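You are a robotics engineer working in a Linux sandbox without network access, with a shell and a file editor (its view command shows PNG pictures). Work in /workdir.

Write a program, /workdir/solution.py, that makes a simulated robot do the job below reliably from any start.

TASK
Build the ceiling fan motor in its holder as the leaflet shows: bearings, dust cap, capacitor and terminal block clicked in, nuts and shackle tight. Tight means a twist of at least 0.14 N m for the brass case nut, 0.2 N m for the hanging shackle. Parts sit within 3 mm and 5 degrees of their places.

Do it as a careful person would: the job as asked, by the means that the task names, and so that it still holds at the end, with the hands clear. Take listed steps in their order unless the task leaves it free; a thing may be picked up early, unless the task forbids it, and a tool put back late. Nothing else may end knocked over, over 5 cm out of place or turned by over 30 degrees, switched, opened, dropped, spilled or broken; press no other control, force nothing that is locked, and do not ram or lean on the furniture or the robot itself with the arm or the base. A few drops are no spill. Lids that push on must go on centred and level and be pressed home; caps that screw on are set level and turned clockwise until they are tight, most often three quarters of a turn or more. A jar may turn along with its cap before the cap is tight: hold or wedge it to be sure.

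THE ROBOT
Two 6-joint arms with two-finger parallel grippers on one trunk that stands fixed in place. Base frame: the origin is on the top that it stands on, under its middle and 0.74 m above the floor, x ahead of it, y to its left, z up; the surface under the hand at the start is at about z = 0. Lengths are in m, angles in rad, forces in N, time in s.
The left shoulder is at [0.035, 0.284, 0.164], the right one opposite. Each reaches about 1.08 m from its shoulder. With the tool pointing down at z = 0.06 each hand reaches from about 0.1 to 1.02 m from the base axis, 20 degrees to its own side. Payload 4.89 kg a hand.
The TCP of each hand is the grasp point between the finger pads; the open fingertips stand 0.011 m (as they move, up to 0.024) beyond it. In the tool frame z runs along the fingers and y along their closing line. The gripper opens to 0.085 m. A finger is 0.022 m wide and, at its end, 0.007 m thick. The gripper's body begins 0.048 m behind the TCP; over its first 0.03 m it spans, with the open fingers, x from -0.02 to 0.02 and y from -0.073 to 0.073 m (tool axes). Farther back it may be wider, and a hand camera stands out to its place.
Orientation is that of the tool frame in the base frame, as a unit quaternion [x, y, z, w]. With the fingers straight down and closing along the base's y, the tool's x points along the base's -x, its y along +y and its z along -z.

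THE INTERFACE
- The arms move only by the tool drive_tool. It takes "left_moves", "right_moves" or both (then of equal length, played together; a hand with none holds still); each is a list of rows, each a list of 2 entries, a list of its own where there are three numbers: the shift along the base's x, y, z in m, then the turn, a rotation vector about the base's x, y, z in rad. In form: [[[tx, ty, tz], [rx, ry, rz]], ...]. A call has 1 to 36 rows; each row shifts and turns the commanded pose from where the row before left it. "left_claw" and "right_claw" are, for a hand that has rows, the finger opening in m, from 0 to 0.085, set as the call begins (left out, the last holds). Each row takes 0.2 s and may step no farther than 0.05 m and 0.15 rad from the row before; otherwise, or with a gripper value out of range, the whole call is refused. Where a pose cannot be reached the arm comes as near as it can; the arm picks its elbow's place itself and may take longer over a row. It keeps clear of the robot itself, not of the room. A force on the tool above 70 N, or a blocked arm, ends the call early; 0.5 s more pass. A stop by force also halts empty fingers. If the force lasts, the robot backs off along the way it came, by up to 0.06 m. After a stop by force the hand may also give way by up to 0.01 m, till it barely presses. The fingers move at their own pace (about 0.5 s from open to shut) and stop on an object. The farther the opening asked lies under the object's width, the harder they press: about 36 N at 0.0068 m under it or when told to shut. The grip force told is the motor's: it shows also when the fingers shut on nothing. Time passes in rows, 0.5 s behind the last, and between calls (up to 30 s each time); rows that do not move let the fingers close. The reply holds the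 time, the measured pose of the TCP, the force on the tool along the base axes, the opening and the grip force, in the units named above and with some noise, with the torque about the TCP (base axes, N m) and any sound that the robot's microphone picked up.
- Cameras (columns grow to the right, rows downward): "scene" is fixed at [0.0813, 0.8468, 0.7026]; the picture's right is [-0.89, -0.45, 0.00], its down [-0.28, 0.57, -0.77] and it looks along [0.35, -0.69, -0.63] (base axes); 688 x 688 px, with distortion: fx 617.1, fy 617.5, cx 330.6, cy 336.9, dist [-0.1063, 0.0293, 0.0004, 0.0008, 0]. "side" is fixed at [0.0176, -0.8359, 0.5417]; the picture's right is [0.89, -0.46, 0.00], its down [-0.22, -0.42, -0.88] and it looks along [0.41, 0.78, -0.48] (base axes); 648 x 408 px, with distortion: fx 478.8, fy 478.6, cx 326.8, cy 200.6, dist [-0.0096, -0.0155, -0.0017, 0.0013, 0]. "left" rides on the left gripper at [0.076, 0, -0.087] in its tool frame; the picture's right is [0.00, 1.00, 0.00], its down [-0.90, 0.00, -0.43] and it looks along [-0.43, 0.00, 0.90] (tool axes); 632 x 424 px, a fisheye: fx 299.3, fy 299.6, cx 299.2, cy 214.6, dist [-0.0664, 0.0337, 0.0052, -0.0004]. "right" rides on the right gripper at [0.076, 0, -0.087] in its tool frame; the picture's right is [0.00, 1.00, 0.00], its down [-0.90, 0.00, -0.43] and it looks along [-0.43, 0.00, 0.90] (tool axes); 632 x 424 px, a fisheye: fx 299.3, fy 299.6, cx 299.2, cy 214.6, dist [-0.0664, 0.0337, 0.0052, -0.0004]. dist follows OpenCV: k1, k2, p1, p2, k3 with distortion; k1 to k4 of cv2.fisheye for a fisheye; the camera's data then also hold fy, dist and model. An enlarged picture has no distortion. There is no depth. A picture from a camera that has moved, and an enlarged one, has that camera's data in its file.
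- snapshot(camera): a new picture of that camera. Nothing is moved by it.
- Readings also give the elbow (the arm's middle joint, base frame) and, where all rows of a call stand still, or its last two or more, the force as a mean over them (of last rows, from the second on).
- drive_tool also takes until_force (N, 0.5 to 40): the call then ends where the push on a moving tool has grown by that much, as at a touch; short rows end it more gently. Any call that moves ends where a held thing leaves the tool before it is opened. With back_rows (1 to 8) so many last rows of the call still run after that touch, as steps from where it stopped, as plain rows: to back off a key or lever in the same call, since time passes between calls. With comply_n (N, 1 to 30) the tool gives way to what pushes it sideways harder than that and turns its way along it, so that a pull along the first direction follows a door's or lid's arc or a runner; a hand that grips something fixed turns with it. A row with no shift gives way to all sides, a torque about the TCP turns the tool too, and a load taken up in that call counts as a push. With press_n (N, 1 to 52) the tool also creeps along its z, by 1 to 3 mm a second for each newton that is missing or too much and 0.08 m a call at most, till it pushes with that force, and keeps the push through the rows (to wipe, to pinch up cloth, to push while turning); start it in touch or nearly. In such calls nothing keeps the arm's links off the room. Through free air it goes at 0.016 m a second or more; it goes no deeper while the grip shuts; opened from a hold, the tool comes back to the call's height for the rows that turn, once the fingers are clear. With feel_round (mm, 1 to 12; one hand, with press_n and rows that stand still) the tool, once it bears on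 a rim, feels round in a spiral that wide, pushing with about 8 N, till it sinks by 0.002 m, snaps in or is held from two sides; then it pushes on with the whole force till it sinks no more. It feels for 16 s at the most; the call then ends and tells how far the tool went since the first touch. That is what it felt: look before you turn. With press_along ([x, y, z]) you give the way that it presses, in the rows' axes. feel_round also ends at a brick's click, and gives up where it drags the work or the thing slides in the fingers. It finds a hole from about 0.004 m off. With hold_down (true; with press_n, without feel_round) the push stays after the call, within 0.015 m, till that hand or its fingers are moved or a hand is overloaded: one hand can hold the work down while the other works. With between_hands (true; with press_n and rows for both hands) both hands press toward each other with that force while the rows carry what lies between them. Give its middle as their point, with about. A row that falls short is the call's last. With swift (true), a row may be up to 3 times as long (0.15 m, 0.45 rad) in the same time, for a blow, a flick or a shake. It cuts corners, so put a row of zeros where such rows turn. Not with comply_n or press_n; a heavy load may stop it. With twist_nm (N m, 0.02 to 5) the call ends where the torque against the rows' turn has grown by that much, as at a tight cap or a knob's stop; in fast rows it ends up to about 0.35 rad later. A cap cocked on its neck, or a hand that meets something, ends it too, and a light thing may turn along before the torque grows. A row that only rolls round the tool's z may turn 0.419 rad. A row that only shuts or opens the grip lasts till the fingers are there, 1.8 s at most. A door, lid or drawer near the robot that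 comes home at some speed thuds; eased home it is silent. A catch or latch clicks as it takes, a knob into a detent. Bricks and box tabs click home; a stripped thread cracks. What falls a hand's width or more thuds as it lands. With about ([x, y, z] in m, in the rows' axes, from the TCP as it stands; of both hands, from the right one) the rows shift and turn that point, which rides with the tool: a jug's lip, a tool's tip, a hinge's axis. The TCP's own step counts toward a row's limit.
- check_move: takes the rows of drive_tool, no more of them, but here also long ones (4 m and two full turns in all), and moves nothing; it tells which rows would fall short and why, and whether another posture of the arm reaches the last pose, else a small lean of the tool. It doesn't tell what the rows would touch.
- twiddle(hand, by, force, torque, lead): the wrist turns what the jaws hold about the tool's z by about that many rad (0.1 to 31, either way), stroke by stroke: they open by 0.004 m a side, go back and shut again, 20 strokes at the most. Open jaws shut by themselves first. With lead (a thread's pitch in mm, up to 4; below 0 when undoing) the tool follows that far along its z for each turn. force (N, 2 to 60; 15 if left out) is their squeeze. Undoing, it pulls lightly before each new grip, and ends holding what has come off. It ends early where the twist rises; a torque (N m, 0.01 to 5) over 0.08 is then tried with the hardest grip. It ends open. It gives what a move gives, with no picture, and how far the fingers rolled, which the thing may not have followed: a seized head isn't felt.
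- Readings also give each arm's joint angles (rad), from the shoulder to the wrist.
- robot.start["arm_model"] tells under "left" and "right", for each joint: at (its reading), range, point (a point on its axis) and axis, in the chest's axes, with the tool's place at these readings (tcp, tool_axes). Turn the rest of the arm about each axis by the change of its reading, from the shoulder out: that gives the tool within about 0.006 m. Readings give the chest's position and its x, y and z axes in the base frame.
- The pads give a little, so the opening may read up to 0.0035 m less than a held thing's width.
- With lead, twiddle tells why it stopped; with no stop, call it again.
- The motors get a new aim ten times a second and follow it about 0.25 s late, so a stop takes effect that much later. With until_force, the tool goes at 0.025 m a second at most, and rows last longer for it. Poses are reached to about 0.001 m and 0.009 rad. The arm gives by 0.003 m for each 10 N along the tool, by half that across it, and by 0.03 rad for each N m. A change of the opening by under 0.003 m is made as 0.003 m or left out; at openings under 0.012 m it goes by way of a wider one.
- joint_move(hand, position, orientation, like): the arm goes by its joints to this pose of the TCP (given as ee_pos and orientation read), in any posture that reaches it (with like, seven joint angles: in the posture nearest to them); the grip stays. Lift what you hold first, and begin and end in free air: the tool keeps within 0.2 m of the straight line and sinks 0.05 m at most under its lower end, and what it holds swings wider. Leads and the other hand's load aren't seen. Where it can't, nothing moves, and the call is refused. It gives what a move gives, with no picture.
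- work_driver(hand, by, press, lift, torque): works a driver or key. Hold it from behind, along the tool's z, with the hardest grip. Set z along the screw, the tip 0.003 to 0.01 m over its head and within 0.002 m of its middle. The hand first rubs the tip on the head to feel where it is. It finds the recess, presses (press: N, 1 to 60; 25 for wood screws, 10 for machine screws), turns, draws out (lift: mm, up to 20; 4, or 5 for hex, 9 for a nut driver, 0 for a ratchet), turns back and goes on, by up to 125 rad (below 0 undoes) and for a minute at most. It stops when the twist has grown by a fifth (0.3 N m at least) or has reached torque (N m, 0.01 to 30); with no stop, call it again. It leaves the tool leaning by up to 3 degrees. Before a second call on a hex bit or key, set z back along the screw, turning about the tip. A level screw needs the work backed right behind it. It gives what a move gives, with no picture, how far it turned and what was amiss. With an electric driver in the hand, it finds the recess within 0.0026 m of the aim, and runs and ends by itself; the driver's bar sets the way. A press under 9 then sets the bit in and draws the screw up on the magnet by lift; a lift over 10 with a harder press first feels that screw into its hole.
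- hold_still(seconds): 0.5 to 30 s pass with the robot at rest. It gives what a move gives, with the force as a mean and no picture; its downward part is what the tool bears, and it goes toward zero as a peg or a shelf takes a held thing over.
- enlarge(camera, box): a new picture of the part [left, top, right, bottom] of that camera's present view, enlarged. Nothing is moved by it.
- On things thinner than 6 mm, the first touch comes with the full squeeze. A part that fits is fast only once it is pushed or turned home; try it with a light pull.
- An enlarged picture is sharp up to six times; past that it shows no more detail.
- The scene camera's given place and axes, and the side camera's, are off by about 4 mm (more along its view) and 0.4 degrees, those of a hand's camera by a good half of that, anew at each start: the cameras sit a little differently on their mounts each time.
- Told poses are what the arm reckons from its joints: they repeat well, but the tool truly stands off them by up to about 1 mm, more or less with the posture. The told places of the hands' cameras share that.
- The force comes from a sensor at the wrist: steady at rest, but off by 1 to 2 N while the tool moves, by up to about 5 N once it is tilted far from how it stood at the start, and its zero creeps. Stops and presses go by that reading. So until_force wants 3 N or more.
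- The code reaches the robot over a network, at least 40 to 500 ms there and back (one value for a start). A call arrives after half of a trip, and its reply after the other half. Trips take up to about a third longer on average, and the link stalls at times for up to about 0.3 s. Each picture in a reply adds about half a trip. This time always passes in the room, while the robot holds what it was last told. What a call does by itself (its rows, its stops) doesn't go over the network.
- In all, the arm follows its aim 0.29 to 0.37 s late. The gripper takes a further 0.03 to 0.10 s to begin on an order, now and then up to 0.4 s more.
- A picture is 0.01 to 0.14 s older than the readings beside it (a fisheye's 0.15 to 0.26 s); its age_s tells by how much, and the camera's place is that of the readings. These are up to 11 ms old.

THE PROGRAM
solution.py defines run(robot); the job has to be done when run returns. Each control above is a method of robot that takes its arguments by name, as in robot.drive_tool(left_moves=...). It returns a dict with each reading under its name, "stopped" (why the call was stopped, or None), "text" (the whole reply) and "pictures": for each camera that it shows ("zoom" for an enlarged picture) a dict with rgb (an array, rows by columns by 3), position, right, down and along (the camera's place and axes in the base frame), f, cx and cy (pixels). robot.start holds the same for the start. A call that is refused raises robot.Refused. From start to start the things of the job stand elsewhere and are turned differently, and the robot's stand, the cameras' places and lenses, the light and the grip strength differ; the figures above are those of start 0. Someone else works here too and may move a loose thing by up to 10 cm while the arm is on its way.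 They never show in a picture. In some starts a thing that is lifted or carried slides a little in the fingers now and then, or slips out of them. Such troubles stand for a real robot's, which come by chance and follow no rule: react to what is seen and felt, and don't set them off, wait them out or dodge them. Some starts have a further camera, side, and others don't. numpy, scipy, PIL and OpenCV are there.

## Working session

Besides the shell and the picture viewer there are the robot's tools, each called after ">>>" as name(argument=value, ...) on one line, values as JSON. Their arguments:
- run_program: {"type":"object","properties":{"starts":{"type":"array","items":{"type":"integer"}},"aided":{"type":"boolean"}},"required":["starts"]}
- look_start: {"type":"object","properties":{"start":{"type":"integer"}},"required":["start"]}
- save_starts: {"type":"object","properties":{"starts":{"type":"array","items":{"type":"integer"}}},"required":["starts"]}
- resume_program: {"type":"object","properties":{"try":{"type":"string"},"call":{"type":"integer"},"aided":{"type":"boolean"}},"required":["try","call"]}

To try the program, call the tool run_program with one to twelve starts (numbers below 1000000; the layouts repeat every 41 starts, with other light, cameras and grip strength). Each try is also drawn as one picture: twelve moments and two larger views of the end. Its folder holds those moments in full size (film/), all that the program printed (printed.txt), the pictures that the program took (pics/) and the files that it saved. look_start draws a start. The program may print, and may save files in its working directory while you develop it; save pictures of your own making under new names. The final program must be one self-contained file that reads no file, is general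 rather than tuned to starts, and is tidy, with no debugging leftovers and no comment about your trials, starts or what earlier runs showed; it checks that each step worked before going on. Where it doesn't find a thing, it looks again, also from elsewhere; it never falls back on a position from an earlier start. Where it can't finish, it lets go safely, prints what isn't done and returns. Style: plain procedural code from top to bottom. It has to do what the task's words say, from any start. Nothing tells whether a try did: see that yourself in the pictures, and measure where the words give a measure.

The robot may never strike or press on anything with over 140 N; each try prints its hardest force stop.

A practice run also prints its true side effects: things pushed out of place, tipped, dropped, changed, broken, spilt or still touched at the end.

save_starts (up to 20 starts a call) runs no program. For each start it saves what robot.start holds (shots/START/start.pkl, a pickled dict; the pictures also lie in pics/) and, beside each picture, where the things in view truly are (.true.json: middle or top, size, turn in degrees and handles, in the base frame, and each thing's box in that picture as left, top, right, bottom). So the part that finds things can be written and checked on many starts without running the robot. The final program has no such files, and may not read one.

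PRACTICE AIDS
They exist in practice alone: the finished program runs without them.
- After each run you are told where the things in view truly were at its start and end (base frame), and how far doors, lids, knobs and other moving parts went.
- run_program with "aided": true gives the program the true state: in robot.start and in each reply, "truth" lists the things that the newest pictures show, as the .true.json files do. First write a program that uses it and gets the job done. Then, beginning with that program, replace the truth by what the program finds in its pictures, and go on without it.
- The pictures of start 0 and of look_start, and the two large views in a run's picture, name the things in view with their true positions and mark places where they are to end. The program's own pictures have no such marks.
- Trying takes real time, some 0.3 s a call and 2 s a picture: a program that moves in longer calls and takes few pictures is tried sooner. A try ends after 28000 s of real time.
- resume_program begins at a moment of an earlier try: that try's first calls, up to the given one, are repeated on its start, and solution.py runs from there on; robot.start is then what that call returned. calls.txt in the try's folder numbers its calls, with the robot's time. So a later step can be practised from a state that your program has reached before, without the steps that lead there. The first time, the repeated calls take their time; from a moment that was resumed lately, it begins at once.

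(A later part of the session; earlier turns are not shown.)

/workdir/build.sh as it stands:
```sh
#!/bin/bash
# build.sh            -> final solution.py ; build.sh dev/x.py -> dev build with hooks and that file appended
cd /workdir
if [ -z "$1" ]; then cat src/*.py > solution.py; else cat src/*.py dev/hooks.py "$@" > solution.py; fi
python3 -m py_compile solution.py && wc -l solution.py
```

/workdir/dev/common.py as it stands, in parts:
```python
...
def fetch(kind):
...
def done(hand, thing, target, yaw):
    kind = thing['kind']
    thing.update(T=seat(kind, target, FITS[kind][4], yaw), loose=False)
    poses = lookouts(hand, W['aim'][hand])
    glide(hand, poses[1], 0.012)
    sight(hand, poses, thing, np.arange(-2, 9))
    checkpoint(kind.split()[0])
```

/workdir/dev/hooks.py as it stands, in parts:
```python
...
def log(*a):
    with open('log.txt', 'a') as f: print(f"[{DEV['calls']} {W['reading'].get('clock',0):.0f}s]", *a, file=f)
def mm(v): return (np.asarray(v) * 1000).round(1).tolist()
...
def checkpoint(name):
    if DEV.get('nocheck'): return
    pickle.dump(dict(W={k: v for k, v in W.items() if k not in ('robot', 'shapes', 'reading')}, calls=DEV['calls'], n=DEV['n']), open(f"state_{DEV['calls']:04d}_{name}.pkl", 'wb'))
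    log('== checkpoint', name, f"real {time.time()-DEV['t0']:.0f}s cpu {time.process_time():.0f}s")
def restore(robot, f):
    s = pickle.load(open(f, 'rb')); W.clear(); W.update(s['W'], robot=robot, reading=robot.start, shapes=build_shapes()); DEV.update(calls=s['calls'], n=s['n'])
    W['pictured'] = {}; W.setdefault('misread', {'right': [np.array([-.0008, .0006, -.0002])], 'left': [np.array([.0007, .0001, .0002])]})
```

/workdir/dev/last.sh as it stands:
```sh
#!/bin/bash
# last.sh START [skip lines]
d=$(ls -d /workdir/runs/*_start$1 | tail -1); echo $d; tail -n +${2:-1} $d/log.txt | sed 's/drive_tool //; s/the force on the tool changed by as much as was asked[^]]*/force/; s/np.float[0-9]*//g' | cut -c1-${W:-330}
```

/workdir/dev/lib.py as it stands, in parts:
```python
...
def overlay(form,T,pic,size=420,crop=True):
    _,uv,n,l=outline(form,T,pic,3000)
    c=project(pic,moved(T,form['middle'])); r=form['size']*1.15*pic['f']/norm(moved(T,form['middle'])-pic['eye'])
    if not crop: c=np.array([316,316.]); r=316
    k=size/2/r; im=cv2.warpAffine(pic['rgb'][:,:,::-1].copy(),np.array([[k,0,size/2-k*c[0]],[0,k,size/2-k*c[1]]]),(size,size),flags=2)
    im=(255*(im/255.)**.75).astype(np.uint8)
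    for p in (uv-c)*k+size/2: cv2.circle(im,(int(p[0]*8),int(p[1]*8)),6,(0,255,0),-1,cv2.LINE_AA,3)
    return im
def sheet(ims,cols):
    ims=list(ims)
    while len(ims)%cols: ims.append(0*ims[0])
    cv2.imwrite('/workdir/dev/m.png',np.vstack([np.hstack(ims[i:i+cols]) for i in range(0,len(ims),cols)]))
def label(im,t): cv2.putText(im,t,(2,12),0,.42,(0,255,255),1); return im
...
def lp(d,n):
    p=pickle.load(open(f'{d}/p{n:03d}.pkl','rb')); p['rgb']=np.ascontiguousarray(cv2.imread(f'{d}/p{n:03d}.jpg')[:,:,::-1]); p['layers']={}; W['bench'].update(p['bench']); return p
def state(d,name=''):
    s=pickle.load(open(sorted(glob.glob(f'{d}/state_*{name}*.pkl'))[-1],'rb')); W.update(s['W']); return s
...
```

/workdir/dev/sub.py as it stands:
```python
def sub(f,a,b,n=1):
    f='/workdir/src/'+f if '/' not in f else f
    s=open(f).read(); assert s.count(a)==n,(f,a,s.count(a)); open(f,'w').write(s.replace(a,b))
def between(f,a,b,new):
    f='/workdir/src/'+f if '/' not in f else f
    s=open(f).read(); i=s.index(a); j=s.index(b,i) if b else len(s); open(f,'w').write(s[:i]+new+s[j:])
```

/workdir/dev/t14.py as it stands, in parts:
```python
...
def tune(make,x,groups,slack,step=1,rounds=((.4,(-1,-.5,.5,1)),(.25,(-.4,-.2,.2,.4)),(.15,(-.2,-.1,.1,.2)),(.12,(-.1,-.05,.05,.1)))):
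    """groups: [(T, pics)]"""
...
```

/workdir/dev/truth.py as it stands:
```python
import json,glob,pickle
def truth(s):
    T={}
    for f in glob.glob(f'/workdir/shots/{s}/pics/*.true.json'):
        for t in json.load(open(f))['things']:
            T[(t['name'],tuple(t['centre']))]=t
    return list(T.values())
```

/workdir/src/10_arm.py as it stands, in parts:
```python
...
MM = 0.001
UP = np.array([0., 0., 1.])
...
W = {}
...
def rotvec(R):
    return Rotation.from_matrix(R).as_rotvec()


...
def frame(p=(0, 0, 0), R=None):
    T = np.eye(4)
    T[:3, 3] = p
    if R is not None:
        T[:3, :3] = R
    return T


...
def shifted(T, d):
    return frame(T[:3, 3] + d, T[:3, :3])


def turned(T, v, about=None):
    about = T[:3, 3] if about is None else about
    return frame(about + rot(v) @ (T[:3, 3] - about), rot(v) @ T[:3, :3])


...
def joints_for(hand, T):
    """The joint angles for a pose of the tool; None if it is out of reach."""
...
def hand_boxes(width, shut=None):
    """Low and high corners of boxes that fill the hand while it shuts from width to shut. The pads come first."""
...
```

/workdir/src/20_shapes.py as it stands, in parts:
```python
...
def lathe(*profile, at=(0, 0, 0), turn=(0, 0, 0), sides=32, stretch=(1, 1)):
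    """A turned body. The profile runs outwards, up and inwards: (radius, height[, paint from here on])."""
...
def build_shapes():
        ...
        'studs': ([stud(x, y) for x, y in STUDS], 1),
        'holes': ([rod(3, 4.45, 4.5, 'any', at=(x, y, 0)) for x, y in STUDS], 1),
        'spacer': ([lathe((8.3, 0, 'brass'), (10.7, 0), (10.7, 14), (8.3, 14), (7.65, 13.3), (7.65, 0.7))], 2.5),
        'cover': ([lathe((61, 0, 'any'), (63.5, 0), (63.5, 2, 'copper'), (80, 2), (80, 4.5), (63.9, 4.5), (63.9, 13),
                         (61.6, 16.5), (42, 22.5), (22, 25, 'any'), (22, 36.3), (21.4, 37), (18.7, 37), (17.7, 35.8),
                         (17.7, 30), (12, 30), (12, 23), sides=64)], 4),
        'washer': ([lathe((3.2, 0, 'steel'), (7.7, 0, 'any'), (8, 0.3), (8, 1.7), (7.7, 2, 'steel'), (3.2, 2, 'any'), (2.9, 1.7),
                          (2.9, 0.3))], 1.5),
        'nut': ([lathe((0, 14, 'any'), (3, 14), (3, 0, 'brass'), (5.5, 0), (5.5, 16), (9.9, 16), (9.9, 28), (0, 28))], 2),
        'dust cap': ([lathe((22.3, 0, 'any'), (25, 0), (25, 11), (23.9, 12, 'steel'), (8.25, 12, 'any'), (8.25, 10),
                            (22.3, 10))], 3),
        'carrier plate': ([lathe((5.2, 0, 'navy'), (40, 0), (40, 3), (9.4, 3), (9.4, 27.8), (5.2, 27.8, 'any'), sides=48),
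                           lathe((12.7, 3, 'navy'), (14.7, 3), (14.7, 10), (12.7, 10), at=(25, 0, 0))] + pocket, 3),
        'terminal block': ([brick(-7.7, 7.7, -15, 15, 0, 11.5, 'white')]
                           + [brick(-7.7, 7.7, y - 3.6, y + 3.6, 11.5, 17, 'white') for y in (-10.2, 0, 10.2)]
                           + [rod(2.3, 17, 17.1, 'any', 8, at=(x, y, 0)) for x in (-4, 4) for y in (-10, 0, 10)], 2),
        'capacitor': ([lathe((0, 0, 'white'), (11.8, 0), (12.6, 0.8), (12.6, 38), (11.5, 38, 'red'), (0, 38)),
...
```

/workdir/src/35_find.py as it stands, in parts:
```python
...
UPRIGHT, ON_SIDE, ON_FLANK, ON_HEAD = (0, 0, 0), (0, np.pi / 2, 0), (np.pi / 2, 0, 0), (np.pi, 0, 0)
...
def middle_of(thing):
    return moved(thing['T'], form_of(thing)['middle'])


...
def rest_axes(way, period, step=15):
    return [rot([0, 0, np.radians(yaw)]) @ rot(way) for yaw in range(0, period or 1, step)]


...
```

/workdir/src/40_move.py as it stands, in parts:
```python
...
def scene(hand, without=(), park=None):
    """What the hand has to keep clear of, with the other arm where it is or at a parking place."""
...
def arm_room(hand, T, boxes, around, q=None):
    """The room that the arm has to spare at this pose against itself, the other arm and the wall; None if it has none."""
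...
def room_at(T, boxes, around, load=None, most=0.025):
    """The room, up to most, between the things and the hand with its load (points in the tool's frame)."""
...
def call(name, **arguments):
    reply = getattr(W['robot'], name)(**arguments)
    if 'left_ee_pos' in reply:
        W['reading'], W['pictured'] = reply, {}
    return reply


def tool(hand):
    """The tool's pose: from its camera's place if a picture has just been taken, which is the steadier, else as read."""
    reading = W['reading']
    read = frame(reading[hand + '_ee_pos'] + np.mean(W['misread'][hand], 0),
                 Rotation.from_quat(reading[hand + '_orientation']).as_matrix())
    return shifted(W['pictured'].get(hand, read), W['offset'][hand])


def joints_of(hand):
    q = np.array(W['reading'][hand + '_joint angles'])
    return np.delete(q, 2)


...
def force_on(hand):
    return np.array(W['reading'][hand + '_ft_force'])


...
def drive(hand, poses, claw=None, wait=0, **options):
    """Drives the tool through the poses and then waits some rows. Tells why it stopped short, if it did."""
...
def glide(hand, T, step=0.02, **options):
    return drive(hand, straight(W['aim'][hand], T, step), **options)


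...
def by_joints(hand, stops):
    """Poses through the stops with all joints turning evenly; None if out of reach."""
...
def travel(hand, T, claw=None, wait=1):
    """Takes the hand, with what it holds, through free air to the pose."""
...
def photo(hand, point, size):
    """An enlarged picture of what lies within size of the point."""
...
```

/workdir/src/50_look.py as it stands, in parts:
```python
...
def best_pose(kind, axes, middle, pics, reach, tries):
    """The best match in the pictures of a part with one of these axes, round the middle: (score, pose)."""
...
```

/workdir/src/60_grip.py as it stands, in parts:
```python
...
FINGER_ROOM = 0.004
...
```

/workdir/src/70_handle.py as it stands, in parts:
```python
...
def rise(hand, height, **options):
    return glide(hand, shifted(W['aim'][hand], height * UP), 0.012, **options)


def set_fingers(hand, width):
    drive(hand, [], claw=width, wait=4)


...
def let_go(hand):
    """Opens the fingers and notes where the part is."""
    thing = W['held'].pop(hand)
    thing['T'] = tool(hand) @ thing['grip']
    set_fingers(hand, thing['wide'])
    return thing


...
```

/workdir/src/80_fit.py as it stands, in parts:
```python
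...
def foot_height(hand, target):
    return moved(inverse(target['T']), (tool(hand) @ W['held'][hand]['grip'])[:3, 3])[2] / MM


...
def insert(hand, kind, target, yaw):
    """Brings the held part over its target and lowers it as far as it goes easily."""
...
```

>>> resume_program(try="runs/021_start0", call=308)

```text
start 0: the program ran to its end; ended at 780 s after 0 calls; force stops 0; side effects: cf nut is still touched; picture: runs/022_start0/film.png
truly, at the start (base frame, m): bright rotor ring middle [0.621, 0.421, 0.01], turned 5.0 degrees; rewound stator middle [0.441, -0.148, 0.082], turned -69.0 degrees; brass spacer middle [0.227, -0.244, 0.007], turned -83.0 degrees; small copper-brown cover middle [0.44, 0.23, 0.019], turned -90.0 degrees; case washer middle [0.438, -0.259, 0.021], turned -90.0 degrees; case washer middle [0.438, -0.305, 0.021], turned -90.0 degrees; case washer middle [0.438, -0.351, 0.021], turned -90.0 degrees; blue carrier plate middle [0.204, 0.397, 0.014], turned -13.0 degrees; black rubber sleeve middle [0.301, -0.342, 0.014], turned -51.0 degrees; copper-brown canopy middle [0.176, 0.147, 0.034], turned 104.0 degrees; red-sealed bearing middle [0.184, -0.294, 0.005], turned 33.0 degrees; brass case nut middle [0.214, 0.016, 0.01], turned 49.0 degrees; brass case nut middle [0.238, -0.057, 0.01], turned 30.0 degrees; brass case nut middle [0.23, -0.382, 0.01], turned 114.0 degrees; blue-sealed bearing middle [0.261, -0.148, 0.006], turned -2.0 degrees; steel dust cap middle [0.548, -0.386, 0.006], turned 168.0 degrees
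truly, at the end (base frame, m): rewound stator middle [0.366, 0.03, 0.099], turned 18.0 degrees; brass spacer middle [0.366, 0.03, 0.067], turned -171.0 degrees; small copper-brown cover middle [0.366, 0.03, 0.063], turned -90.0 degrees; case washer middle [0.426, -0.26, 0.013], turned -112.0 degrees; case washer middle [0.438, -0.305, 0.021], turned -90.0 degrees; case washer middle [0.434, -0.35, 0.02], turned -88.0 degrees; blue carrier plate middle [0.204, 0.397, 0.014], turned -13.0 degrees; black rubber sleeve middle [0.301, -0.342, 0.014], turned -51.0 degrees; copper-brown canopy middle [0.176, 0.147, 0.034], turned 104.0 degrees; brass case nut middle [0.214, 0.016, 0.01], turned 49.0 degrees; brass case nut middle [0.238, -0.057, 0.01], turned 30.0 degrees; brass case nut middle [0.439, 0.029, 0.07], turned -105.0 degrees; blue-sealed bearing middle [0.261, -0.148, 0.006], turned -2.0 degrees; steel dust cap middle [0.548, -0.386, 0.006], turned 168.0 degrees; white can capacitor middle [0.239, 0.27, 0.013], turned 159.0 degrees; terminal block middle [0.531, -0.238, 0.009], turned 100.0 degrees
```

```bash
cd /workdir && W=330 dev/last.sh 0; python3 - <<'E'
exec(open('dev/lib.py').read())
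d='runs/021_start0'
ims=[label(np.ascontiguousarray(lp(d,n)['rgb'][:,:,::-1]),str(n)) for n in (74,76,78,81,82,83)]
sheet(ims,3)
E
```

```text
/workdir/runs/022_start0
[308 779s] window 0.56 -0.16 [0.637 0.361 1.819 2.182 1.571 0.119]
[308 779s] Traceback (most recent call last):
  File "solution.py", line 1781, in run
    stop = drive(hand, [turned(T, -0.2 * i * UP) for i in range(1, n + 1)], press_n=3, twist_nm=0.1)
  File "solution.py", line 882, in drive
    if stopped or 'press_n' in options or (off > 0.004 or askew > 0.04):
       ^^^^^^^
UnboundLocalError: cannot access local variable 'stopped' where it is not associated with a value
```

View /workdir/dev/m.png

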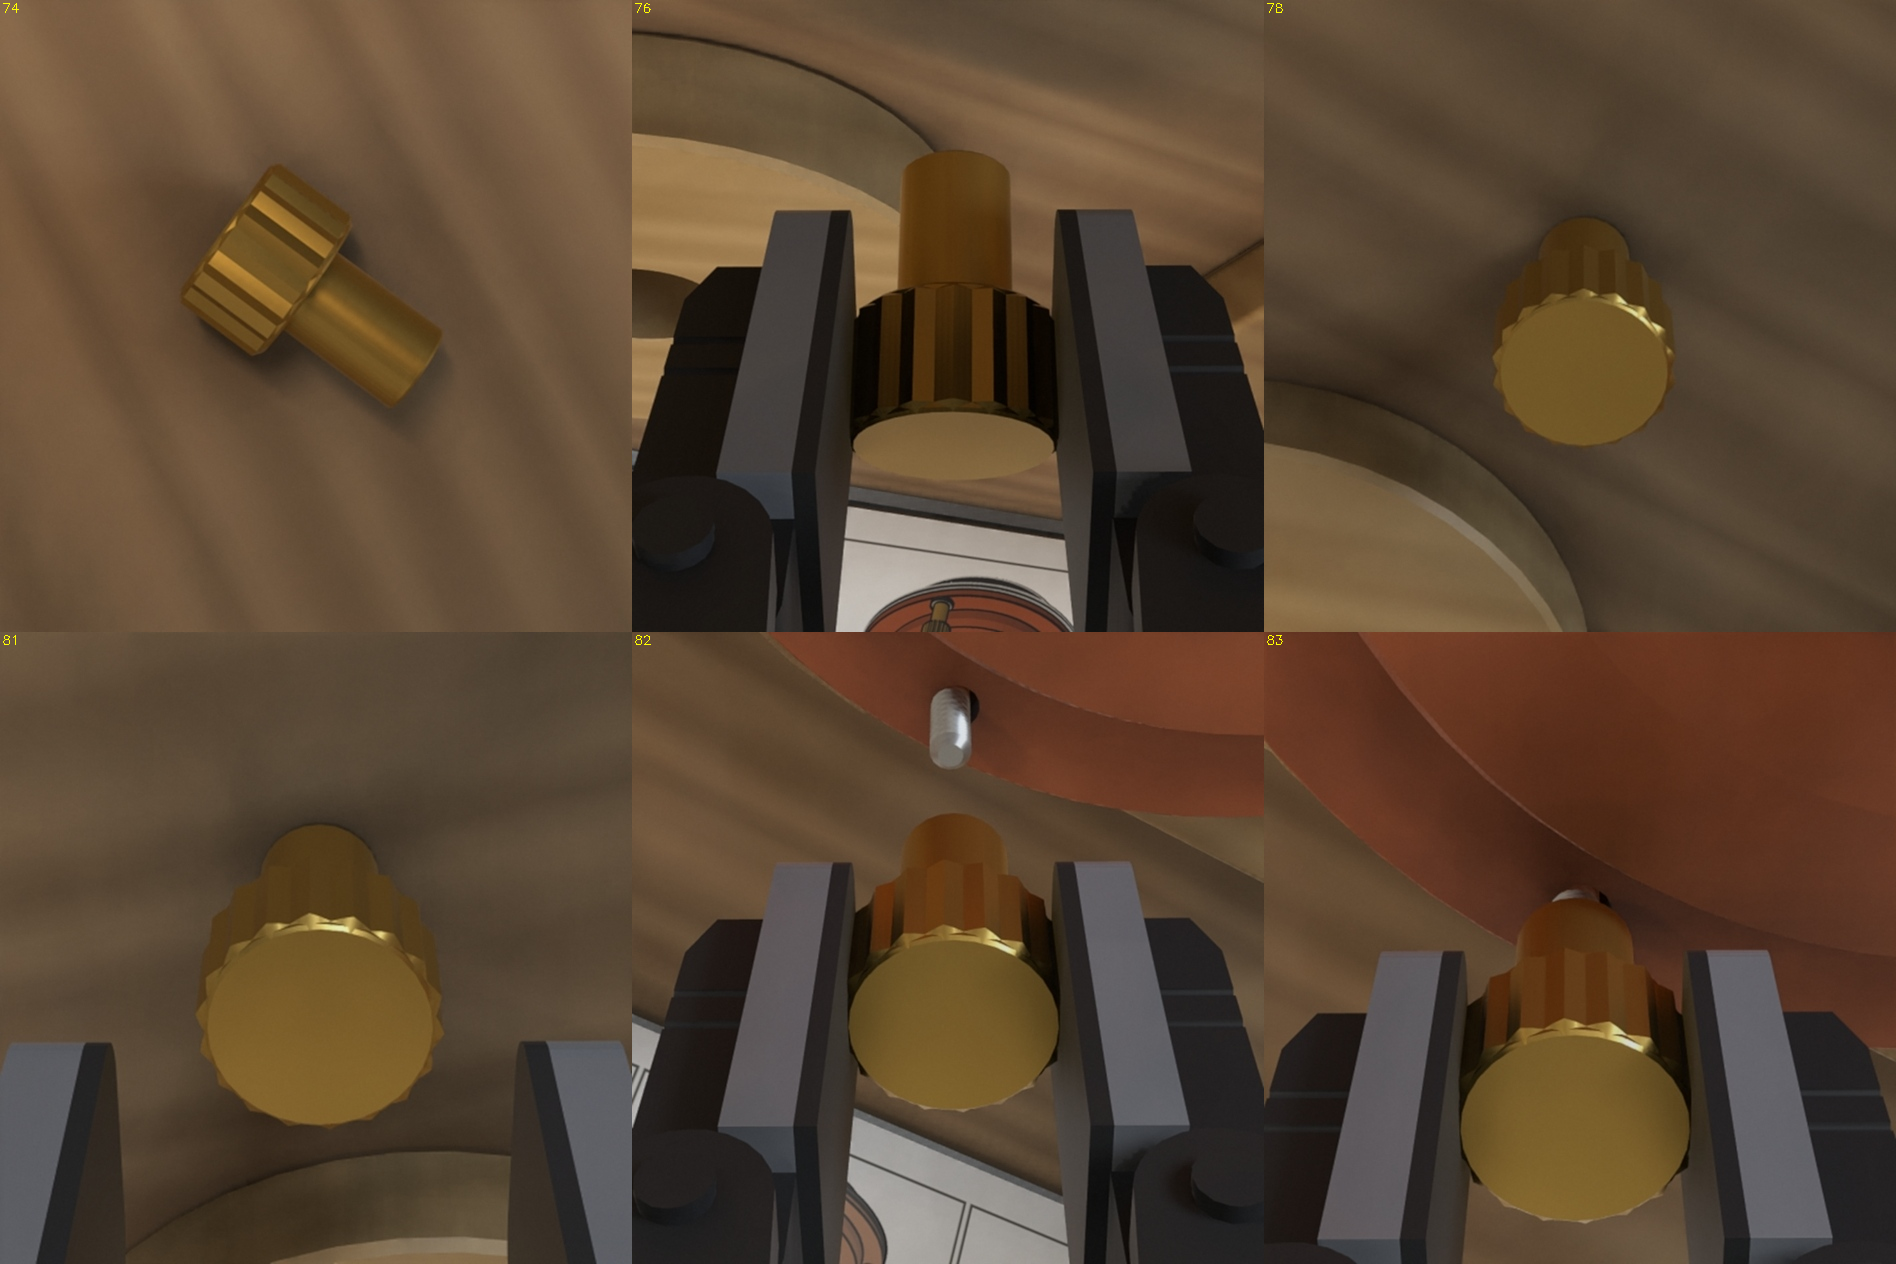

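```bash
cd /workdir && cat > dev/t15.py <<'E'
exec(open('/workdir/dev/t14.py').read().split("if __name__")[0])
d='runs/021_start0'; state(d,'nut_above')
gs=[(frame([.3649,-.1402,0]),[lp(d,77),lp(d,78),lp(d,81)])]
T=best_pose('nut',rest_axes(ON_SIDE,360),np.array([.2301,-.3804,.0099]),[lp(d,73),lp(d,74)],.004,3)[1]
gs.append((T,[lp(d,73),lp(d,74),lp(d,75)]))
f,Ts=tune(lambda n,R,t,a,b,H:[lathe((0,14,'any'),(3,14),(3,0,'brass'),(n,0),(n,a),(t,a),(R,a+b),(R,H-b),(t,H),(0,H))],dict(n=5.5,R=9.9,t=9.2,a=16,b=.8,H=28),gs,(1,1,1,1,1,1))
sheet([overlay(f,T,p,310) for T,(_,ps) in zip(Ts,gs) for p in ps],6)
E
python3 dev/t15.py
cat > dev/e11.py <<'E'
def widest_window(hand, T):
    boxes, around, runs, last = hand_boxes(0.028, 0.02), scene(hand), [[]], None
    for angle in np.arange(0, -4 * np.pi, -0.08):
        P = turned(T, angle * UP); q = joints_for(hand, P)
        if q is not None and room_at(P, boxes, around) > 0.004 and arm_room(hand, P, boxes, around, q) is not None: runs[-1].append(P)
        else: runs.append([])
    return max(runs, key=len)
def run(robot):
    try:
        restore(robot, '/workdir/runs/021_start0/state_0308_nut_touch.pkl')
        hand, thing, target, yaw = W['fit']
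        W['things'] = [t for t in W['things'] if t['kind'] != 'washer']
        T = W['aim'][hand]; grip = thing['grip']
        poses = widest_window(hand, T); log('window', len(poses) * 0.08, [joints_for(hand, P)[5] for P in (poses[0], poses[-1])])
        let_go(hand); rise(hand, 0.03); travel(hand, shifted(poses[0], 0.03 * UP), wait=2); photo(hand, middle_of(target), 0.03); glide(hand, poses[0], 0.004, until_force=6)
        W['held'][hand] = thing
        total = 0; R0 = poses[0][:3, :3]; span = (len(poses) - 1) * 0.08
        for k in range(12):
            set_fingers(hand, 0)
            T = W['aim'][hand]; n = int(span / 0.2) + 1
            stop = drive(hand, [turned(T, -a * UP) for a in np.linspace(0, span, n + 1)[1:]], press_n=3, twist_nm=0.1)
            b = -rotvec(tool(hand)[:3, :3] @ R0.T)[2] % (2 * np.pi); total += b
            log('stroke', k, round(total, 2), round(foot_height(hand, target), 2), stop)
            if stop: break
            set_fingers(hand, 0.028)
            T = frame(W['aim'][hand][:3, 3], R0); n = int(b / 0.4) + 1
            drive(hand, [turned(T, -x * UP) for x in np.linspace(b, 0, n + 1)[1:]], wait=1)
            p = photo(hand, middle_of(target), 0.03)
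        checkpoint('nut_turned')
    except Exception:
        log(traceback.format_exc())
E
./build.sh dev/common.py dev/e11.py
```

```text
{'n': 5.5, 'R': 9.3, 't': 9.2, 'a': 16.15, 'b': 0.9, 'H': 27.9} 0.42 [[365.4, -140.2, 0.0], [224.5, -367.7, 9.9]]
1792 solution.py
```

>>> resume_program(try="runs/021_start0", call=308)

```text
start 0: the program ran to its end; ended at 895 s after 58 calls; force stops 0; side effects: cf nut is still touched; picture: runs/023_start0/film.png
truly, at the start (base frame, m): bright rotor ring middle [0.621, 0.421, 0.01], turned 5.0 degrees; rewound stator middle [0.441, -0.148, 0.082], turned -69.0 degrees; brass spacer middle [0.227, -0.244, 0.007], turned -83.0 degrees; small copper-brown cover middle [0.44, 0.23, 0.019], turned -90.0 degrees; case washer middle [0.438, -0.259, 0.021], turned -90.0 degrees; case washer middle [0.438, -0.305, 0.021], turned -90.0 degrees; case washer middle [0.438, -0.351, 0.021], turned -90.0 degrees; blue carrier plate middle [0.204, 0.397, 0.014], turned -13.0 degrees; black rubber sleeve middle [0.301, -0.342, 0.014], turned -51.0 degrees; copper-brown canopy middle [0.176, 0.147, 0.034], turned 104.0 degrees; red-sealed bearing middle [0.184, -0.294, 0.005], turned 33.0 degrees; brass case nut middle [0.214, 0.016, 0.01], turned 49.0 degrees; brass case nut middle [0.238, -0.057, 0.01], turned 30.0 degrees; brass case nut middle [0.23, -0.382, 0.01], turned 114.0 degrees; blue-sealed bearing middle [0.261, -0.148, 0.006], turned -2.0 degrees; steel dust cap middle [0.548, -0.386, 0.006], turned 168.0 degrees
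truly, at the end (base frame, m): rewound stator middle [0.366, 0.03, 0.099], turned 18.0 degrees; brass spacer middle [0.366, 0.03, 0.067], turned -172.0 degrees; small copper-brown cover middle [0.365, 0.03, 0.063], turned -90.0 degrees; case washer middle [0.426, -0.26, 0.013], turned -112.0 degrees; case washer middle [0.438, -0.305, 0.021], turned -90.0 degrees; case washer middle [0.434, -0.35, 0.02], turned -88.0 degrees; blue carrier plate middle [0.204, 0.397, 0.014], turned -13.0 degrees; black rubber sleeve middle [0.301, -0.342, 0.014], turned -51.0 degrees; copper-brown canopy middle [0.176, 0.147, 0.034], turned 104.0 degrees; brass case nut middle [0.214, 0.016, 0.01], turned 49.0 degrees; brass case nut middle [0.238, -0.057, 0.01], turned 30.0 degrees; brass case nut middle [0.439, 0.029, 0.068], turned 49.0 degrees; blue-sealed bearing middle [0.261, -0.148, 0.006], turned -2.0 degrees; steel dust cap middle [0.548, -0.386, 0.006], turned 168.0 degrees; white can capacitor middle [0.239, 0.27, 0.013], turned 159.0 degrees; terminal block middle [0.531, -0.238, 0.009], turned 100.0 degrees
```

```bash
cd /workdir && W=330 dev/last.sh 0
```

```text
/workdir/runs/023_start0
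[308 779s] window 1.6 [(-2.8835430897657326), (-1.3646593405224603)]
[316 801s]    {'press_n': 3, 'twist_nm': 0.1} -> [] [439.7, 28.1, 94.3] F [0.3, -0.3, 3.3] M [0.01, -0.05, 0.03] w 0.0195
[316 801s] stroke 0 1.52 55.23 None
[321 811s]    {'press_n': 3, 'twist_nm': 0.1} -> [] [439.5, 28.1, 93.6] F [-1.1, -0.8, 3.0] M [-0.02, -0.04, 0.03] w 0.0199
[321 811s] stroke 1 3.04 54.53 None
[326 820s]    {'press_n': 3, 'twist_nm': 0.1} -> [] [439.7, 28.3, 92.3] F [-0.8, -0.1, 2.7] M [-0.02, -0.02, 0.04] w 0.0199
[326 820s] stroke 2 4.56 53.22 None
[331 830s]    {'press_n': 3, 'twist_nm': 0.1} -> [] [439.5, 28.0, 90.8] F [-0.4, 0.0, 0.5] M [0.04, -0.05, 0.02] w 0.0199
[331 830s] stroke 3 6.08 51.72 None
[336 840s]    {'press_n': 3, 'twist_nm': 0.1} -> [] [439.5, 28.3, 90.5] F [-0.5, -0.1, 2.9] M [-0.05, -0.05, 0.03] w 0.0199
[336 840s] stroke 4 7.6 51.41 None
[341 849s]    {'press_n': 3, 'twist_nm': 0.1} -> [] [439.8, 28.0, 89.5] F [-0.9, -0.3, 3.7] M [-0.02, -0.02, 0.02] w 0.0195
[341 849s] stroke 5 9.12 50.4 None
[346 858s]    {'press_n': 3, 'twist_nm': 0.1} -> [] [439.5, 28.2, 88.8] F [-0.4, -0.5, 3.3] M [0.0, -0.03, 0.02] w 0.0195
[346 858s] stroke 6 10.65 49.7 None
[351 868s]    {'press_n': 3, 'twist_nm': 0.1} -> [] [439.2, 28.5, 87.4] F [-0.6, 0.1, 3.6] M [-0.02, -0.02, 0.03] w 0.0191
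[351 868s] stroke 7 12.16 48.3 None
[356 877s]    {'press_n': 3, 'twist_nm': 0.1} -> [] [439.6, 28.3, 86.1] F [-0.1, -0.5, 3.3] M [-0.02, 0.01, 0.03] w 0.0191
[356 877s] stroke 8 13.68 47.0 None
[361 886s]    {'press_n': 3, 'twist_nm': 0.1} -> [] [439.5, 28.6, 85.3] F [-0.5, -0.8, 3.5] M [0.04, -0.07, 0.03] w 0.0191
[361 886s] stroke 9 15.2 46.2 None
[366 895s]    {'press_n': 3, 'twist_nm': 0.1} -> ['stopped in row 7 (right hand): the torque grew by the amount asked; the commanded pose is now the measured one'] [439.6, 28.2, 84.9] F [0.7, 0.4, 1.4] M [-0.01, -0.04, -0.03] w 0.0191
[366 895s] stroke 10 16.09 45.81 stopped in row 7 (right hand): the torque grew by the amount asked; the commanded pose is now the measured one
[366 895s] == checkpoint nut_turned real 186s cpu 1s
```

```bash
cd /workdir
python3 - <<'E'
exec(open('dev/sub.py').read())
sub('20_shapes.py',"(5.5, 0), (5.5, 16), (9.9, 16), (9.9, 28), (0, 28))], 2)","(5.5, 0), (5.5, 16), (9.2, 16), (9.8, 16.9), (9.8, 27.1), (9.2, 28),\n                       (0, 28))], 2)")
between('dev/e11.py',"        total = 0; R0","        checkpoint('nut_turned')","""        checkpoint('nut_ready'); log(joints_of(hand), mm(tool(hand)[:3, 3]))
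        for by in (1.0, 1.4, 3, 6):
            set_fingers(hand, 0)
            r = call('twiddle', hand=hand, by=by, force=20, torque=0.2, lead=0.8)
            log(by, joints_of(hand), [k for k in r if 'left' not in k and 'right' not in k], r['text'][:600])
            p = photo(hand, middle_of(target), 0.03)
            W['aim'][hand] = tool(hand); drive(hand, by_joints(hand, [tool(hand), frame(tool(hand)[:3, 3], poses[0][:3, :3])]), wait=1)
""")
E
./build.sh dev/common.py dev/e11.py
```

```text
1788 solution.py
```

>>> resume_program(try="runs/021_start0", call=308)

```text
start 0: the program ran to its end; ended at 870 s after 22 calls; force stops 0; side effects: none; picture: runs/024_start0/film.png
truly, at the start (base frame, m): bright rotor ring middle [0.621, 0.421, 0.01], turned 5.0 degrees; rewound stator middle [0.441, -0.148, 0.082], turned -69.0 degrees; brass spacer middle [0.227, -0.244, 0.007], turned -83.0 degrees; small copper-brown cover middle [0.44, 0.23, 0.019], turned -90.0 degrees; case washer middle [0.438, -0.259, 0.021], turned -90.0 degrees; case washer middle [0.438, -0.305, 0.021], turned -90.0 degrees; case washer middle [0.438, -0.351, 0.021], turned -90.0 degrees; blue carrier plate middle [0.204, 0.397, 0.014], turned -13.0 degrees; black rubber sleeve middle [0.301, -0.342, 0.014], turned -51.0 degrees; copper-brown canopy middle [0.176, 0.147, 0.034], turned 104.0 degrees; red-sealed bearing middle [0.184, -0.294, 0.005], turned 33.0 degrees; brass case nut middle [0.214, 0.016, 0.01], turned 49.0 degrees; brass case nut middle [0.238, -0.057, 0.01], turned 30.0 degrees; brass case nut middle [0.23, -0.382, 0.01], turned 114.0 degrees; blue-sealed bearing middle [0.261, -0.148, 0.006], turned -2.0 degrees; steel dust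 cap middle [0.548, -0.386, 0.006], turned 168.0 degrees
truly, at the end (base frame, m): rewound stator middle [0.366, 0.03, 0.099], turned 18.0 degrees; brass spacer middle [0.366, 0.03, 0.067], turned -171.0 degrees; small copper-brown cover middle [0.366, 0.03, 0.063], turned -90.0 degrees; case washer middle [0.426, -0.26, 0.013], turned -112.0 degrees; case washer middle [0.438, -0.305, 0.021], turned -90.0 degrees; case washer middle [0.434, -0.35, 0.02], turned -88.0 degrees; blue carrier plate middle [0.204, 0.397, 0.014], turned -13.0 degrees; black rubber sleeve middle [0.301, -0.342, 0.014], turned -51.0 degrees; copper-brown canopy middle [0.176, 0.147, 0.034], turned 104.0 degrees; brass case nut middle [0.214, 0.016, 0.01], turned 49.0 degrees; brass case nut middle [0.238, -0.057, 0.01], turned 30.0 degrees; brass case nut middle [0.439, 0.029, 0.068], turned -38.0 degrees; blue-sealed bearing middle [0.261, -0.148, 0.006], turned -2.0 degrees; steel dust cap middle [0.548, -0.386, 0.006], turned 168.0 degrees; white can capacitor middle [0.239, 0.27, 0.013], turned 159.0 degrees; terminal block middle [0.531, -0.238, 0.009], turned 100.0 degrees
```

```bash
cd /workdir && W=430 dev/last.sh 0 | grep -v "^left_\|^right_\|^chest\|^clock"
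```

```text
/workdir/runs/024_start0
[308 779s] window 1.6 [(-2.8835430897657326), (-1.3646593405224603)]
[314 797s] == checkpoint nut_ready real 17s cpu 1s
[314 797s] [ 0.641  0.36   1.82   2.183  1.574 -2.883] [439.7, 29.0, 94.6]
[316 806s]    twiddle {'hand': 'right', 'by': 1.0, 'force': 20, 'torque': 0.2, 'lead': 0.8} -> ['fingers rolled: 0.995', 'strokes: 1'] [439.4, 28.3, 95.2] F [-0.6, 0.4, 0.7] M [-0.02, -0.09, 0.03] w 0.0293
[316 806s] 1.0 [ 0.641  0.361  1.817  2.178  1.576 -1.887] ['stopped', 'text', 'clock', 'chest position', 'chest axes', 'fingers rolled', 'strokes', 'pictures'] clock: 805.5
[320 819s]    twiddle {'hand': 'right', 'by': 1.4, 'force': 20, 'torque': 0.2, 'lead': 0.8} -> ['fingers rolled: 1.396', 'strokes: 2'] [439.5, 28.5, 94.9] F [-0.5, 0.2, 0.3] M [0.0, -0.09, 0.01] w 0.0296
[320 819s] 1.4 [ 0.639  0.363  1.813  2.173  1.569 -1.491] ['stopped', 'text', 'clock', 'chest position', 'chest axes', 'fingers rolled', 'strokes', 'pictures'] clock: 818.9
[324 834s]    twiddle {'hand': 'right', 'by': 3, 'force': 20, 'torque': 0.2, 'lead': 0.8} -> ['fingers rolled: 3.002', 'strokes: 2'] [439.1, 28.3, 94.9] F [-0.1, 0.4, 0.0] M [-0.05, -0.02, 0.0] w 0.0296
[324 834s] 3 [0.639 0.363 1.819 2.18  1.573 0.113] ['stopped', 'text', 'clock', 'chest position', 'chest axes', 'fingers rolled', 'strokes', 'pictures'] clock: 834.0
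[328 863s]    twiddle {'hand': 'right', 'by': 6, 'force': 20, 'torque': 0.2, 'lead': 0.8} -> ['fingers rolled: 6.004', 'strokes: 3'] [439.4, 28.4, 94.1] F [-0.2, -0.2, 0.6] M [0.05, -0.04, -0.01] w 0.0293
[328 863s] 6 [ 0.637  0.363  1.82   2.185  1.569 -0.019] ['stopped', 'text', 'clock', 'chest position', 'chest axes', 'fingers rolled', 'strokes', 'pictures'] clock: 862.6
[330 870s] == checkpoint nut_turned real 119s cpu 1s
```

```bash
cd /workdir
cat >> src/80_fit.py <<'E'


def widest_window(hand, T, width):
    """The longest clockwise run of poses, 0.08 rad apart, through which the hand can roll round its axis."""
    boxes, around, runs = hand_boxes(width + 2 * FINGER_ROOM, width), scene(hand), [[]]
    for angle in np.arange(0, 4 * np.pi, 0.08):
        P = turned(T, -angle * UP)
        if room_at(P, boxes, around) > 0.004 and arm_room(hand, P, boxes, around) is not None:
            runs[-1].append(P)
        else:
            runs.append([])
    return max(runs, key=len)


def roll(hand, angle, step, claw, sink=0., **options):
    """Sets the fingers, sinks a little and rolls the tool clockwise. Tells how far it has rolled if it was stopped."""
    T, before = shifted(W['aim'][hand], -sink * UP), joints_of(hand)[5]
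    angles = np.linspace(0, angle, int(abs(angle) / step) + 2)
    stopped = drive(hand, [T] * 2 + [turned(T, a * T[:3, 2]) for a in angles], claw, **options)
    return abs(joints_of(hand)[5] - before) if stopped else None
E
cat > dev/e9.py <<'E'
def run(robot):
    try:
        restore(robot, '/workdir/runs/018_start0/state_0195_cover.pkl'); W['case']['T'][:3, 3] = (0.3662, 0.0302, 0)
        for kind in ['washer', 'washer', 'washer']:
            hand, thing, target, yaw = fetch(kind)
            insert(hand, kind, target, yaw)
            let_go(hand); done(hand, thing, target, yaw)
        hand, thing, target, yaw = fetch('nut')
        insert(hand, 'nut', target, yaw); checkpoint('nut_touch')
        poses = widest_window(hand, W['aim'][hand], 0.02); span = 0.08 * (len(poses) - 1); log('window', span)
        let_go(hand); rise(hand, 0.03); travel(hand, shifted(poses[0], 0.03 * UP), wait=2); photo(hand, middle_of(target), 0.03); glide(hand, poses[0], 0.004, until_force=6)
        total = 0
        for k in range(40):
            got = roll(hand, span, 0.4 if total < 30 else 0.1, 0.016, twist_nm=0.08)
            total += got or span; log('total', round(total, 2))
            if got is not None: break
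            roll(hand, -span, 0.4, 0.028, span / 2 / np.pi * 0.8 * MM)
        checkpoint('nut_snug')
        for k in range(14):
            roll(hand, 0.04, 0.1, None if k < 7 else 0, wait=2); log(k, joints_of(hand)[5], W['reading'][hand + '_torque'], force_on(hand), W['reading'][hand + '_grasp_force'])
            if joints_of(hand)[5] > joints_for(hand, poses[-1])[5] + 0.1: break
        set_fingers(hand, 0.028)
    except Exception:
        log(traceback.format_exc())
E
./build.sh dev/common.py dev/e9.py
```

```text
1806 solution.py
```

>>> resume_program(try="runs/018_start0", call=195)

```text
start 0: the program ran to its end; ended at 1010 s after 171 calls; force stops 0; side effects: cf housing is still touched; picture: runs/025_start0/film.png
truly, at the start (base frame, m): bright rotor ring middle [0.621, 0.421, 0.01], turned 5.0 degrees; rewound stator middle [0.441, -0.148, 0.082], turned -69.0 degrees; brass spacer middle [0.227, -0.244, 0.007], turned -83.0 degrees; small copper-brown cover middle [0.44, 0.23, 0.019], turned -90.0 degrees; case washer middle [0.438, -0.259, 0.021], turned -90.0 degrees; case washer middle [0.438, -0.305, 0.021], turned -90.0 degrees; case washer middle [0.438, -0.351, 0.021], turned -90.0 degrees; blue carrier plate middle [0.204, 0.397, 0.014], turned -13.0 degrees; black rubber sleeve middle [0.301, -0.342, 0.014], turned -51.0 degrees; copper-brown canopy middle [0.176, 0.147, 0.034], turned 104.0 degrees; red-sealed bearing middle [0.184, -0.294, 0.005], turned 33.0 degrees; brass case nut middle [0.214, 0.016, 0.01], turned 49.0 degrees; brass case nut middle [0.238, -0.057, 0.01], turned 30.0 degrees; brass case nut middle [0.23, -0.382, 0.01], turned 114.0 degrees; blue-sealed bearing middle [0.261, -0.148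, 0.006], turned -2.0 degrees; steel dust cap middle [0.548, -0.386, 0.006], turned 168.0 degrees
truly, at the end (base frame, m): rewound stator middle [0.365, 0.031, 0.099], turned 19.0 degrees; brass spacer middle [0.365, 0.031, 0.067], turned -170.0 degrees; small copper-brown cover middle [0.365, 0.031, 0.062], turned -89.0 degrees; case washer middle [0.438, 0.032, 0.05], turned 179.0 degrees; case washer middle [0.327, 0.093, 0.05], turned -59.0 degrees; case washer middle [0.33, -0.033, 0.05], turned -127.0 degrees; blue carrier plate middle [0.204, 0.397, 0.014], turned -13.0 degrees; black rubber sleeve middle [0.301, -0.342, 0.014], turned -51.0 degrees; copper-brown canopy middle [0.176, 0.147, 0.034], turned 104.0 degrees; brass case nut middle [0.214, 0.016, 0.01], turned 49.0 degrees; brass case nut middle [0.238, -0.057, 0.01], turned 30.0 degrees; brass case nut middle [0.517, 0.037, 0.01], turned -79.0 degrees; blue-sealed bearing middle [0.261, -0.148, 0.006], turned -2.0 degrees; steel dust cap middle [0.548, -0.386, 0.006], turned 168.0 degrees; white can capacitor middle [0.239, 0.27, 0.013], turned 159.0 degrees; terminal block middle [0.531, -0.238, 0.009], turned 100.0 degrees
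```

```bash
cd /workdir && W=250 dev/last.sh 0 | grep -v "total\|-> \[\]"; W=250 dev/last.sh 0 | grep total | tail -3
```

```text
/workdir/runs/025_start0
[200 517s] located washer 49 0.89 [438.2, -258.6, 21.0] 0.0
[200 517s] plan True ['right', 0, 0] 2.33 [439.2, 30.1, 56.0]
[204 528s] sight stud p051 0.7 [0.2, -0.6, -0.9] [0.0, 0.0, 0.0]
[207 540s] hover washer p053 0.81 0.79 search [-0.5, 0.0, 0.0] fit [-0.3, -0.2, -0.0] [0.0, 0.0, 0.0]
[210 548s] gripped [0.1, 0.0, 0.0] width 16.0 16.0 17.1 [-0.2  0.7  0.9]
[214 560s] in hand p054 0.84 0.86 [0.1, 0.2, 0.1] [-0.0, -0.0, 0.0]
[214 560s]   slid p054 0.84 0.88 [-6.4, 0.1, 8.9] [-0.0, -8.9, 0.0]
[216 565s] == checkpoint washer_above real 42s cpu 2s
[217 570s]    {'until_force': 5} -> ["stopped in row 21 (right hand): force] [443.1, 29.6, 72.8] F [-0.3, 0.5, 1.1] M [-0.06, -0.06, 0.0] w 0.016
[217 570s] slid to 51.1 [-0.3  0.5  1.1]
[223 577s] sight washer p055 0.71 [0.7, 0.1, 2.4] [0.3, 0.2, -0.0]
[223 577s] == checkpoint washer real 57s cpu 2s
[228 593s] located washer 57 0.88 [438.1, -304.4, 21.0] 0.0
[228 593s] plan True ['right', 0, 0] 2.49 [329.7, 93.4, 56.0]
[232 602s] sight stud p059 0.64 [0.6, -0.2, -0.0] [0.0, 0.0, 0.2]
[234 608s] hover washer p061 0.76 0.75 search [0.0, -0.5, 0.0] fit [0.0, -0.4, 0.0] [0.0, -0.0, -0.0]
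[237 616s] gripped [0.1, -0.3, -0.1] width 16.0 16.0 17.4 [-0.2  0.5  0.5]
[240 624s] in hand p062 0.76 0.82 [-0.4, 0.1, -0.3] [0.0, -0.0, 0.0]
[240 624s]   slid p062 0.76 0.83 [-7.2, 0.2, 8.8] [0.0, -9.0, -0.0]
[241 627s] == checkpoint washer_above real 98s cpu 4s
[242 632s]    {'until_force': 5} -> ["stopped in row 20 (right hand): force] [328.2, 96.2, 72.9] F [-0.5, 0.3, 0.7] M [-0.03, -0.08, 0.01] w 0.016
[242 632s] slid to 50.5 [-0.5  0.3  0.7]
[248 639s] sight washer p063 0.69 [0.0, 0.3, 0.9] [0.1, -0.1, 0.0]
[248 639s] == checkpoint washer real 118s cpu 4s
[252 649s] located washer 65 0.76 [438.2, -350.3, 21.0] 0.0
[252 649s] plan True ['right', 0, 0] 2.02 [329.6, -33.0, 56.0]
[256 658s] sight stud p067 0.65 [0.4, -0.6, 0.4] [-0.0, -0.0, -0.1]
[258 663s] hover washer p069 0.58 0.55 search [-0.5, 0.0, 0.0] fit [-0.5, 0.2, 0.1] [0.1, 0.0, 0.1]
[261 671s] gripped [0.2, -0.0, 0.2] width 16.0 16.0 20.1 [-0.3  0.4  0.3]
[264 677s] in hand p070 0.69 0.69 [-0.0, 0.1, -0.0] [0.0, -0.0, 0.0]
[264 677s]   slid p070 0.69 0.73 [-6.5, 0.1, 8.8] [-0.0, -8.5, -0.0]
[265 680s] == checkpoint washer_above real 156s cpu 5s
[266 686s]    {'until_force': 5} -> ["stopped in row 21 (right hand): force] [328.3, -37.7, 73.0] F [-0.6, 0.1, 1.2] M [-0.01, -0.11, 0.01] w 0.016
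[266 686s] slid to 50.2 [-0.6  0.1  1.2]
[272 693s] sight washer p071 0.68 [-0.2, -0.1, 0.7] [0.1, 0.0, 0.0]
[272 693s] == checkpoint washer real 176s cpu 5s
[276 699s] located nut 73 0.74 [230.0, -380.6, 9.8] 90.0
[276 699s] plan False ['right', 0, -30] 1.37 [365.0, -140.0, 0.0]
[279 711s] hover nut p075 0.68 0.7 search [0.5, -1.5, 0.0] fit [0.9, -1.3, -0.0] [0.2, 0.1, -0.2]
[281 717s] gripped [-0.2, 0.6, 0.3] width 19.9 19.8 36.1 [-0.5 -1.2  2.9]
[285 728s] in hand p076 0.47 0.55 [-0.3, 0.2, -0.2] [0.0, -0.0, -0.0]
[285 728s]   slid p076 0.47 0.56 [-0.3, 0.2, -0.7] [0.0, -1.3, -0.0]
[287 734s]    {'until_force': 3.5} -> ["stopped in row 8 (right hand): force] [352.5, -147.3, 34.8] F [0.2, 0.8, 1.6] M [-0.08, 0.06, -0.04] w 0.0199
[287 734s] set down 0.6
[293 744s] located nut 77 0.72 [365.9, -138.9, 14.0] 0.0
[293 744s] plan True ['right', 0, 0] 0.83 [439.2, 30.1, 52.0]
[297 752s] sight stud p079 0.31 [-0.3, -1.1, 2.3] [-0.0, -0.0, -0.2]
[299 757s] hover nut p081 0.78 0.77 search [0.0, 0.0, 0.0] fit [0.0, -0.0, -0.1] [-0.1, -0.2, -0.0]
[302 764s] gripped [-0.3, -0.5, -0.7] width 19.5 19.8 35.8 [-0.1 -0.1  0.4]
[305 770s] in hand p082 0.5 0.63 [-0.7, 0.2, -0.5] [0.1, 0.0, -0.0]
[305 770s]   slid p082 0.5 0.72 [-13.5, 0.2, 2.8] [-0.1, -32.9, 0.0]
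[306 775s] == checkpoint nut_above real 254s cpu 8s
[307 779s] slid to 48.0 [-1.8 -0.5  1.8]
[307 779s] == checkpoint nut_touch real 259s cpu 8s
[307 779s] window 3.04
[351 977s]    {'twist_nm': 0.08, 'right_claw': 0.016} -> ['stopped in row 12 (right hand): the torque grew by the amount asked; the commanded pose is now the measured one'] [439.6, 31.9, 88.1] F [-0.8, 2.3, 2.9] M [0.07, -0.1, 0.09] w 0.0164
[351 977s] == checkpoint nut_snug real 542s cpu 8s
[352 979s] 0 0.152 [-0.01, -0.04, 0.09] [-1.4  1.6  1.3] 0.5
[353 981s] 1 0.194 [0.05, -0.08, 0.1] [-1.4  1.6  2.9] 0.1
[354 983s] 2 0.227 [0.09, -0.02, 0.05] [-2.2  3.   1.3] 1.3
[355 986s] 3 0.274 [0.05, -0.01, 0.04] [-2.5  2.9  3.7] 1.1
[356 988s] 4 0.312 [0.06, 0.01, 0.06] [-2.6  3.1  3.9] 0.7
[357 990s] 5 0.353 [0.03, 0.02, 0.03] [-2.5  3.1  3.8] 0.5
[358 992s] 6 0.393 [0.05, 0.0, 0.07] [-2.9  2.5  3.8] 0.7
[359 994s] 7 0.429 [0.02, -0.04, 0.07] [-0.6  0.6  1. ] 28.8
[360 997s] 8 0.473 [0.03, -0.08, 0.09] [-0.9  0.5  1. ] 28.9
[361 999s] 9 0.51 [0.05, -0.04, 0.05] [-0.6  0.5  1. ] 29.3
[362 1001s] 10 0.552 [0.01, -0.08, 0.08] [-0.8  0.4  0.7] 28.9
[363 1003s] 11 0.595 [-0.04, -0.03, 0.05] [-0.6  0.9  0.7] 28.8
[364 1006s] 12 0.627 [0.02, -0.03, 0.05] [-0.8  0.7  1.1] 29.0
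[365 1008s] 13 0.674 [0.03, -0.07, 0.04] [-0.7  0.4  0.8] 28.7
[347 956s] total 54.72
[349 970s] total 57.76
[351 977s] total 58.55
```

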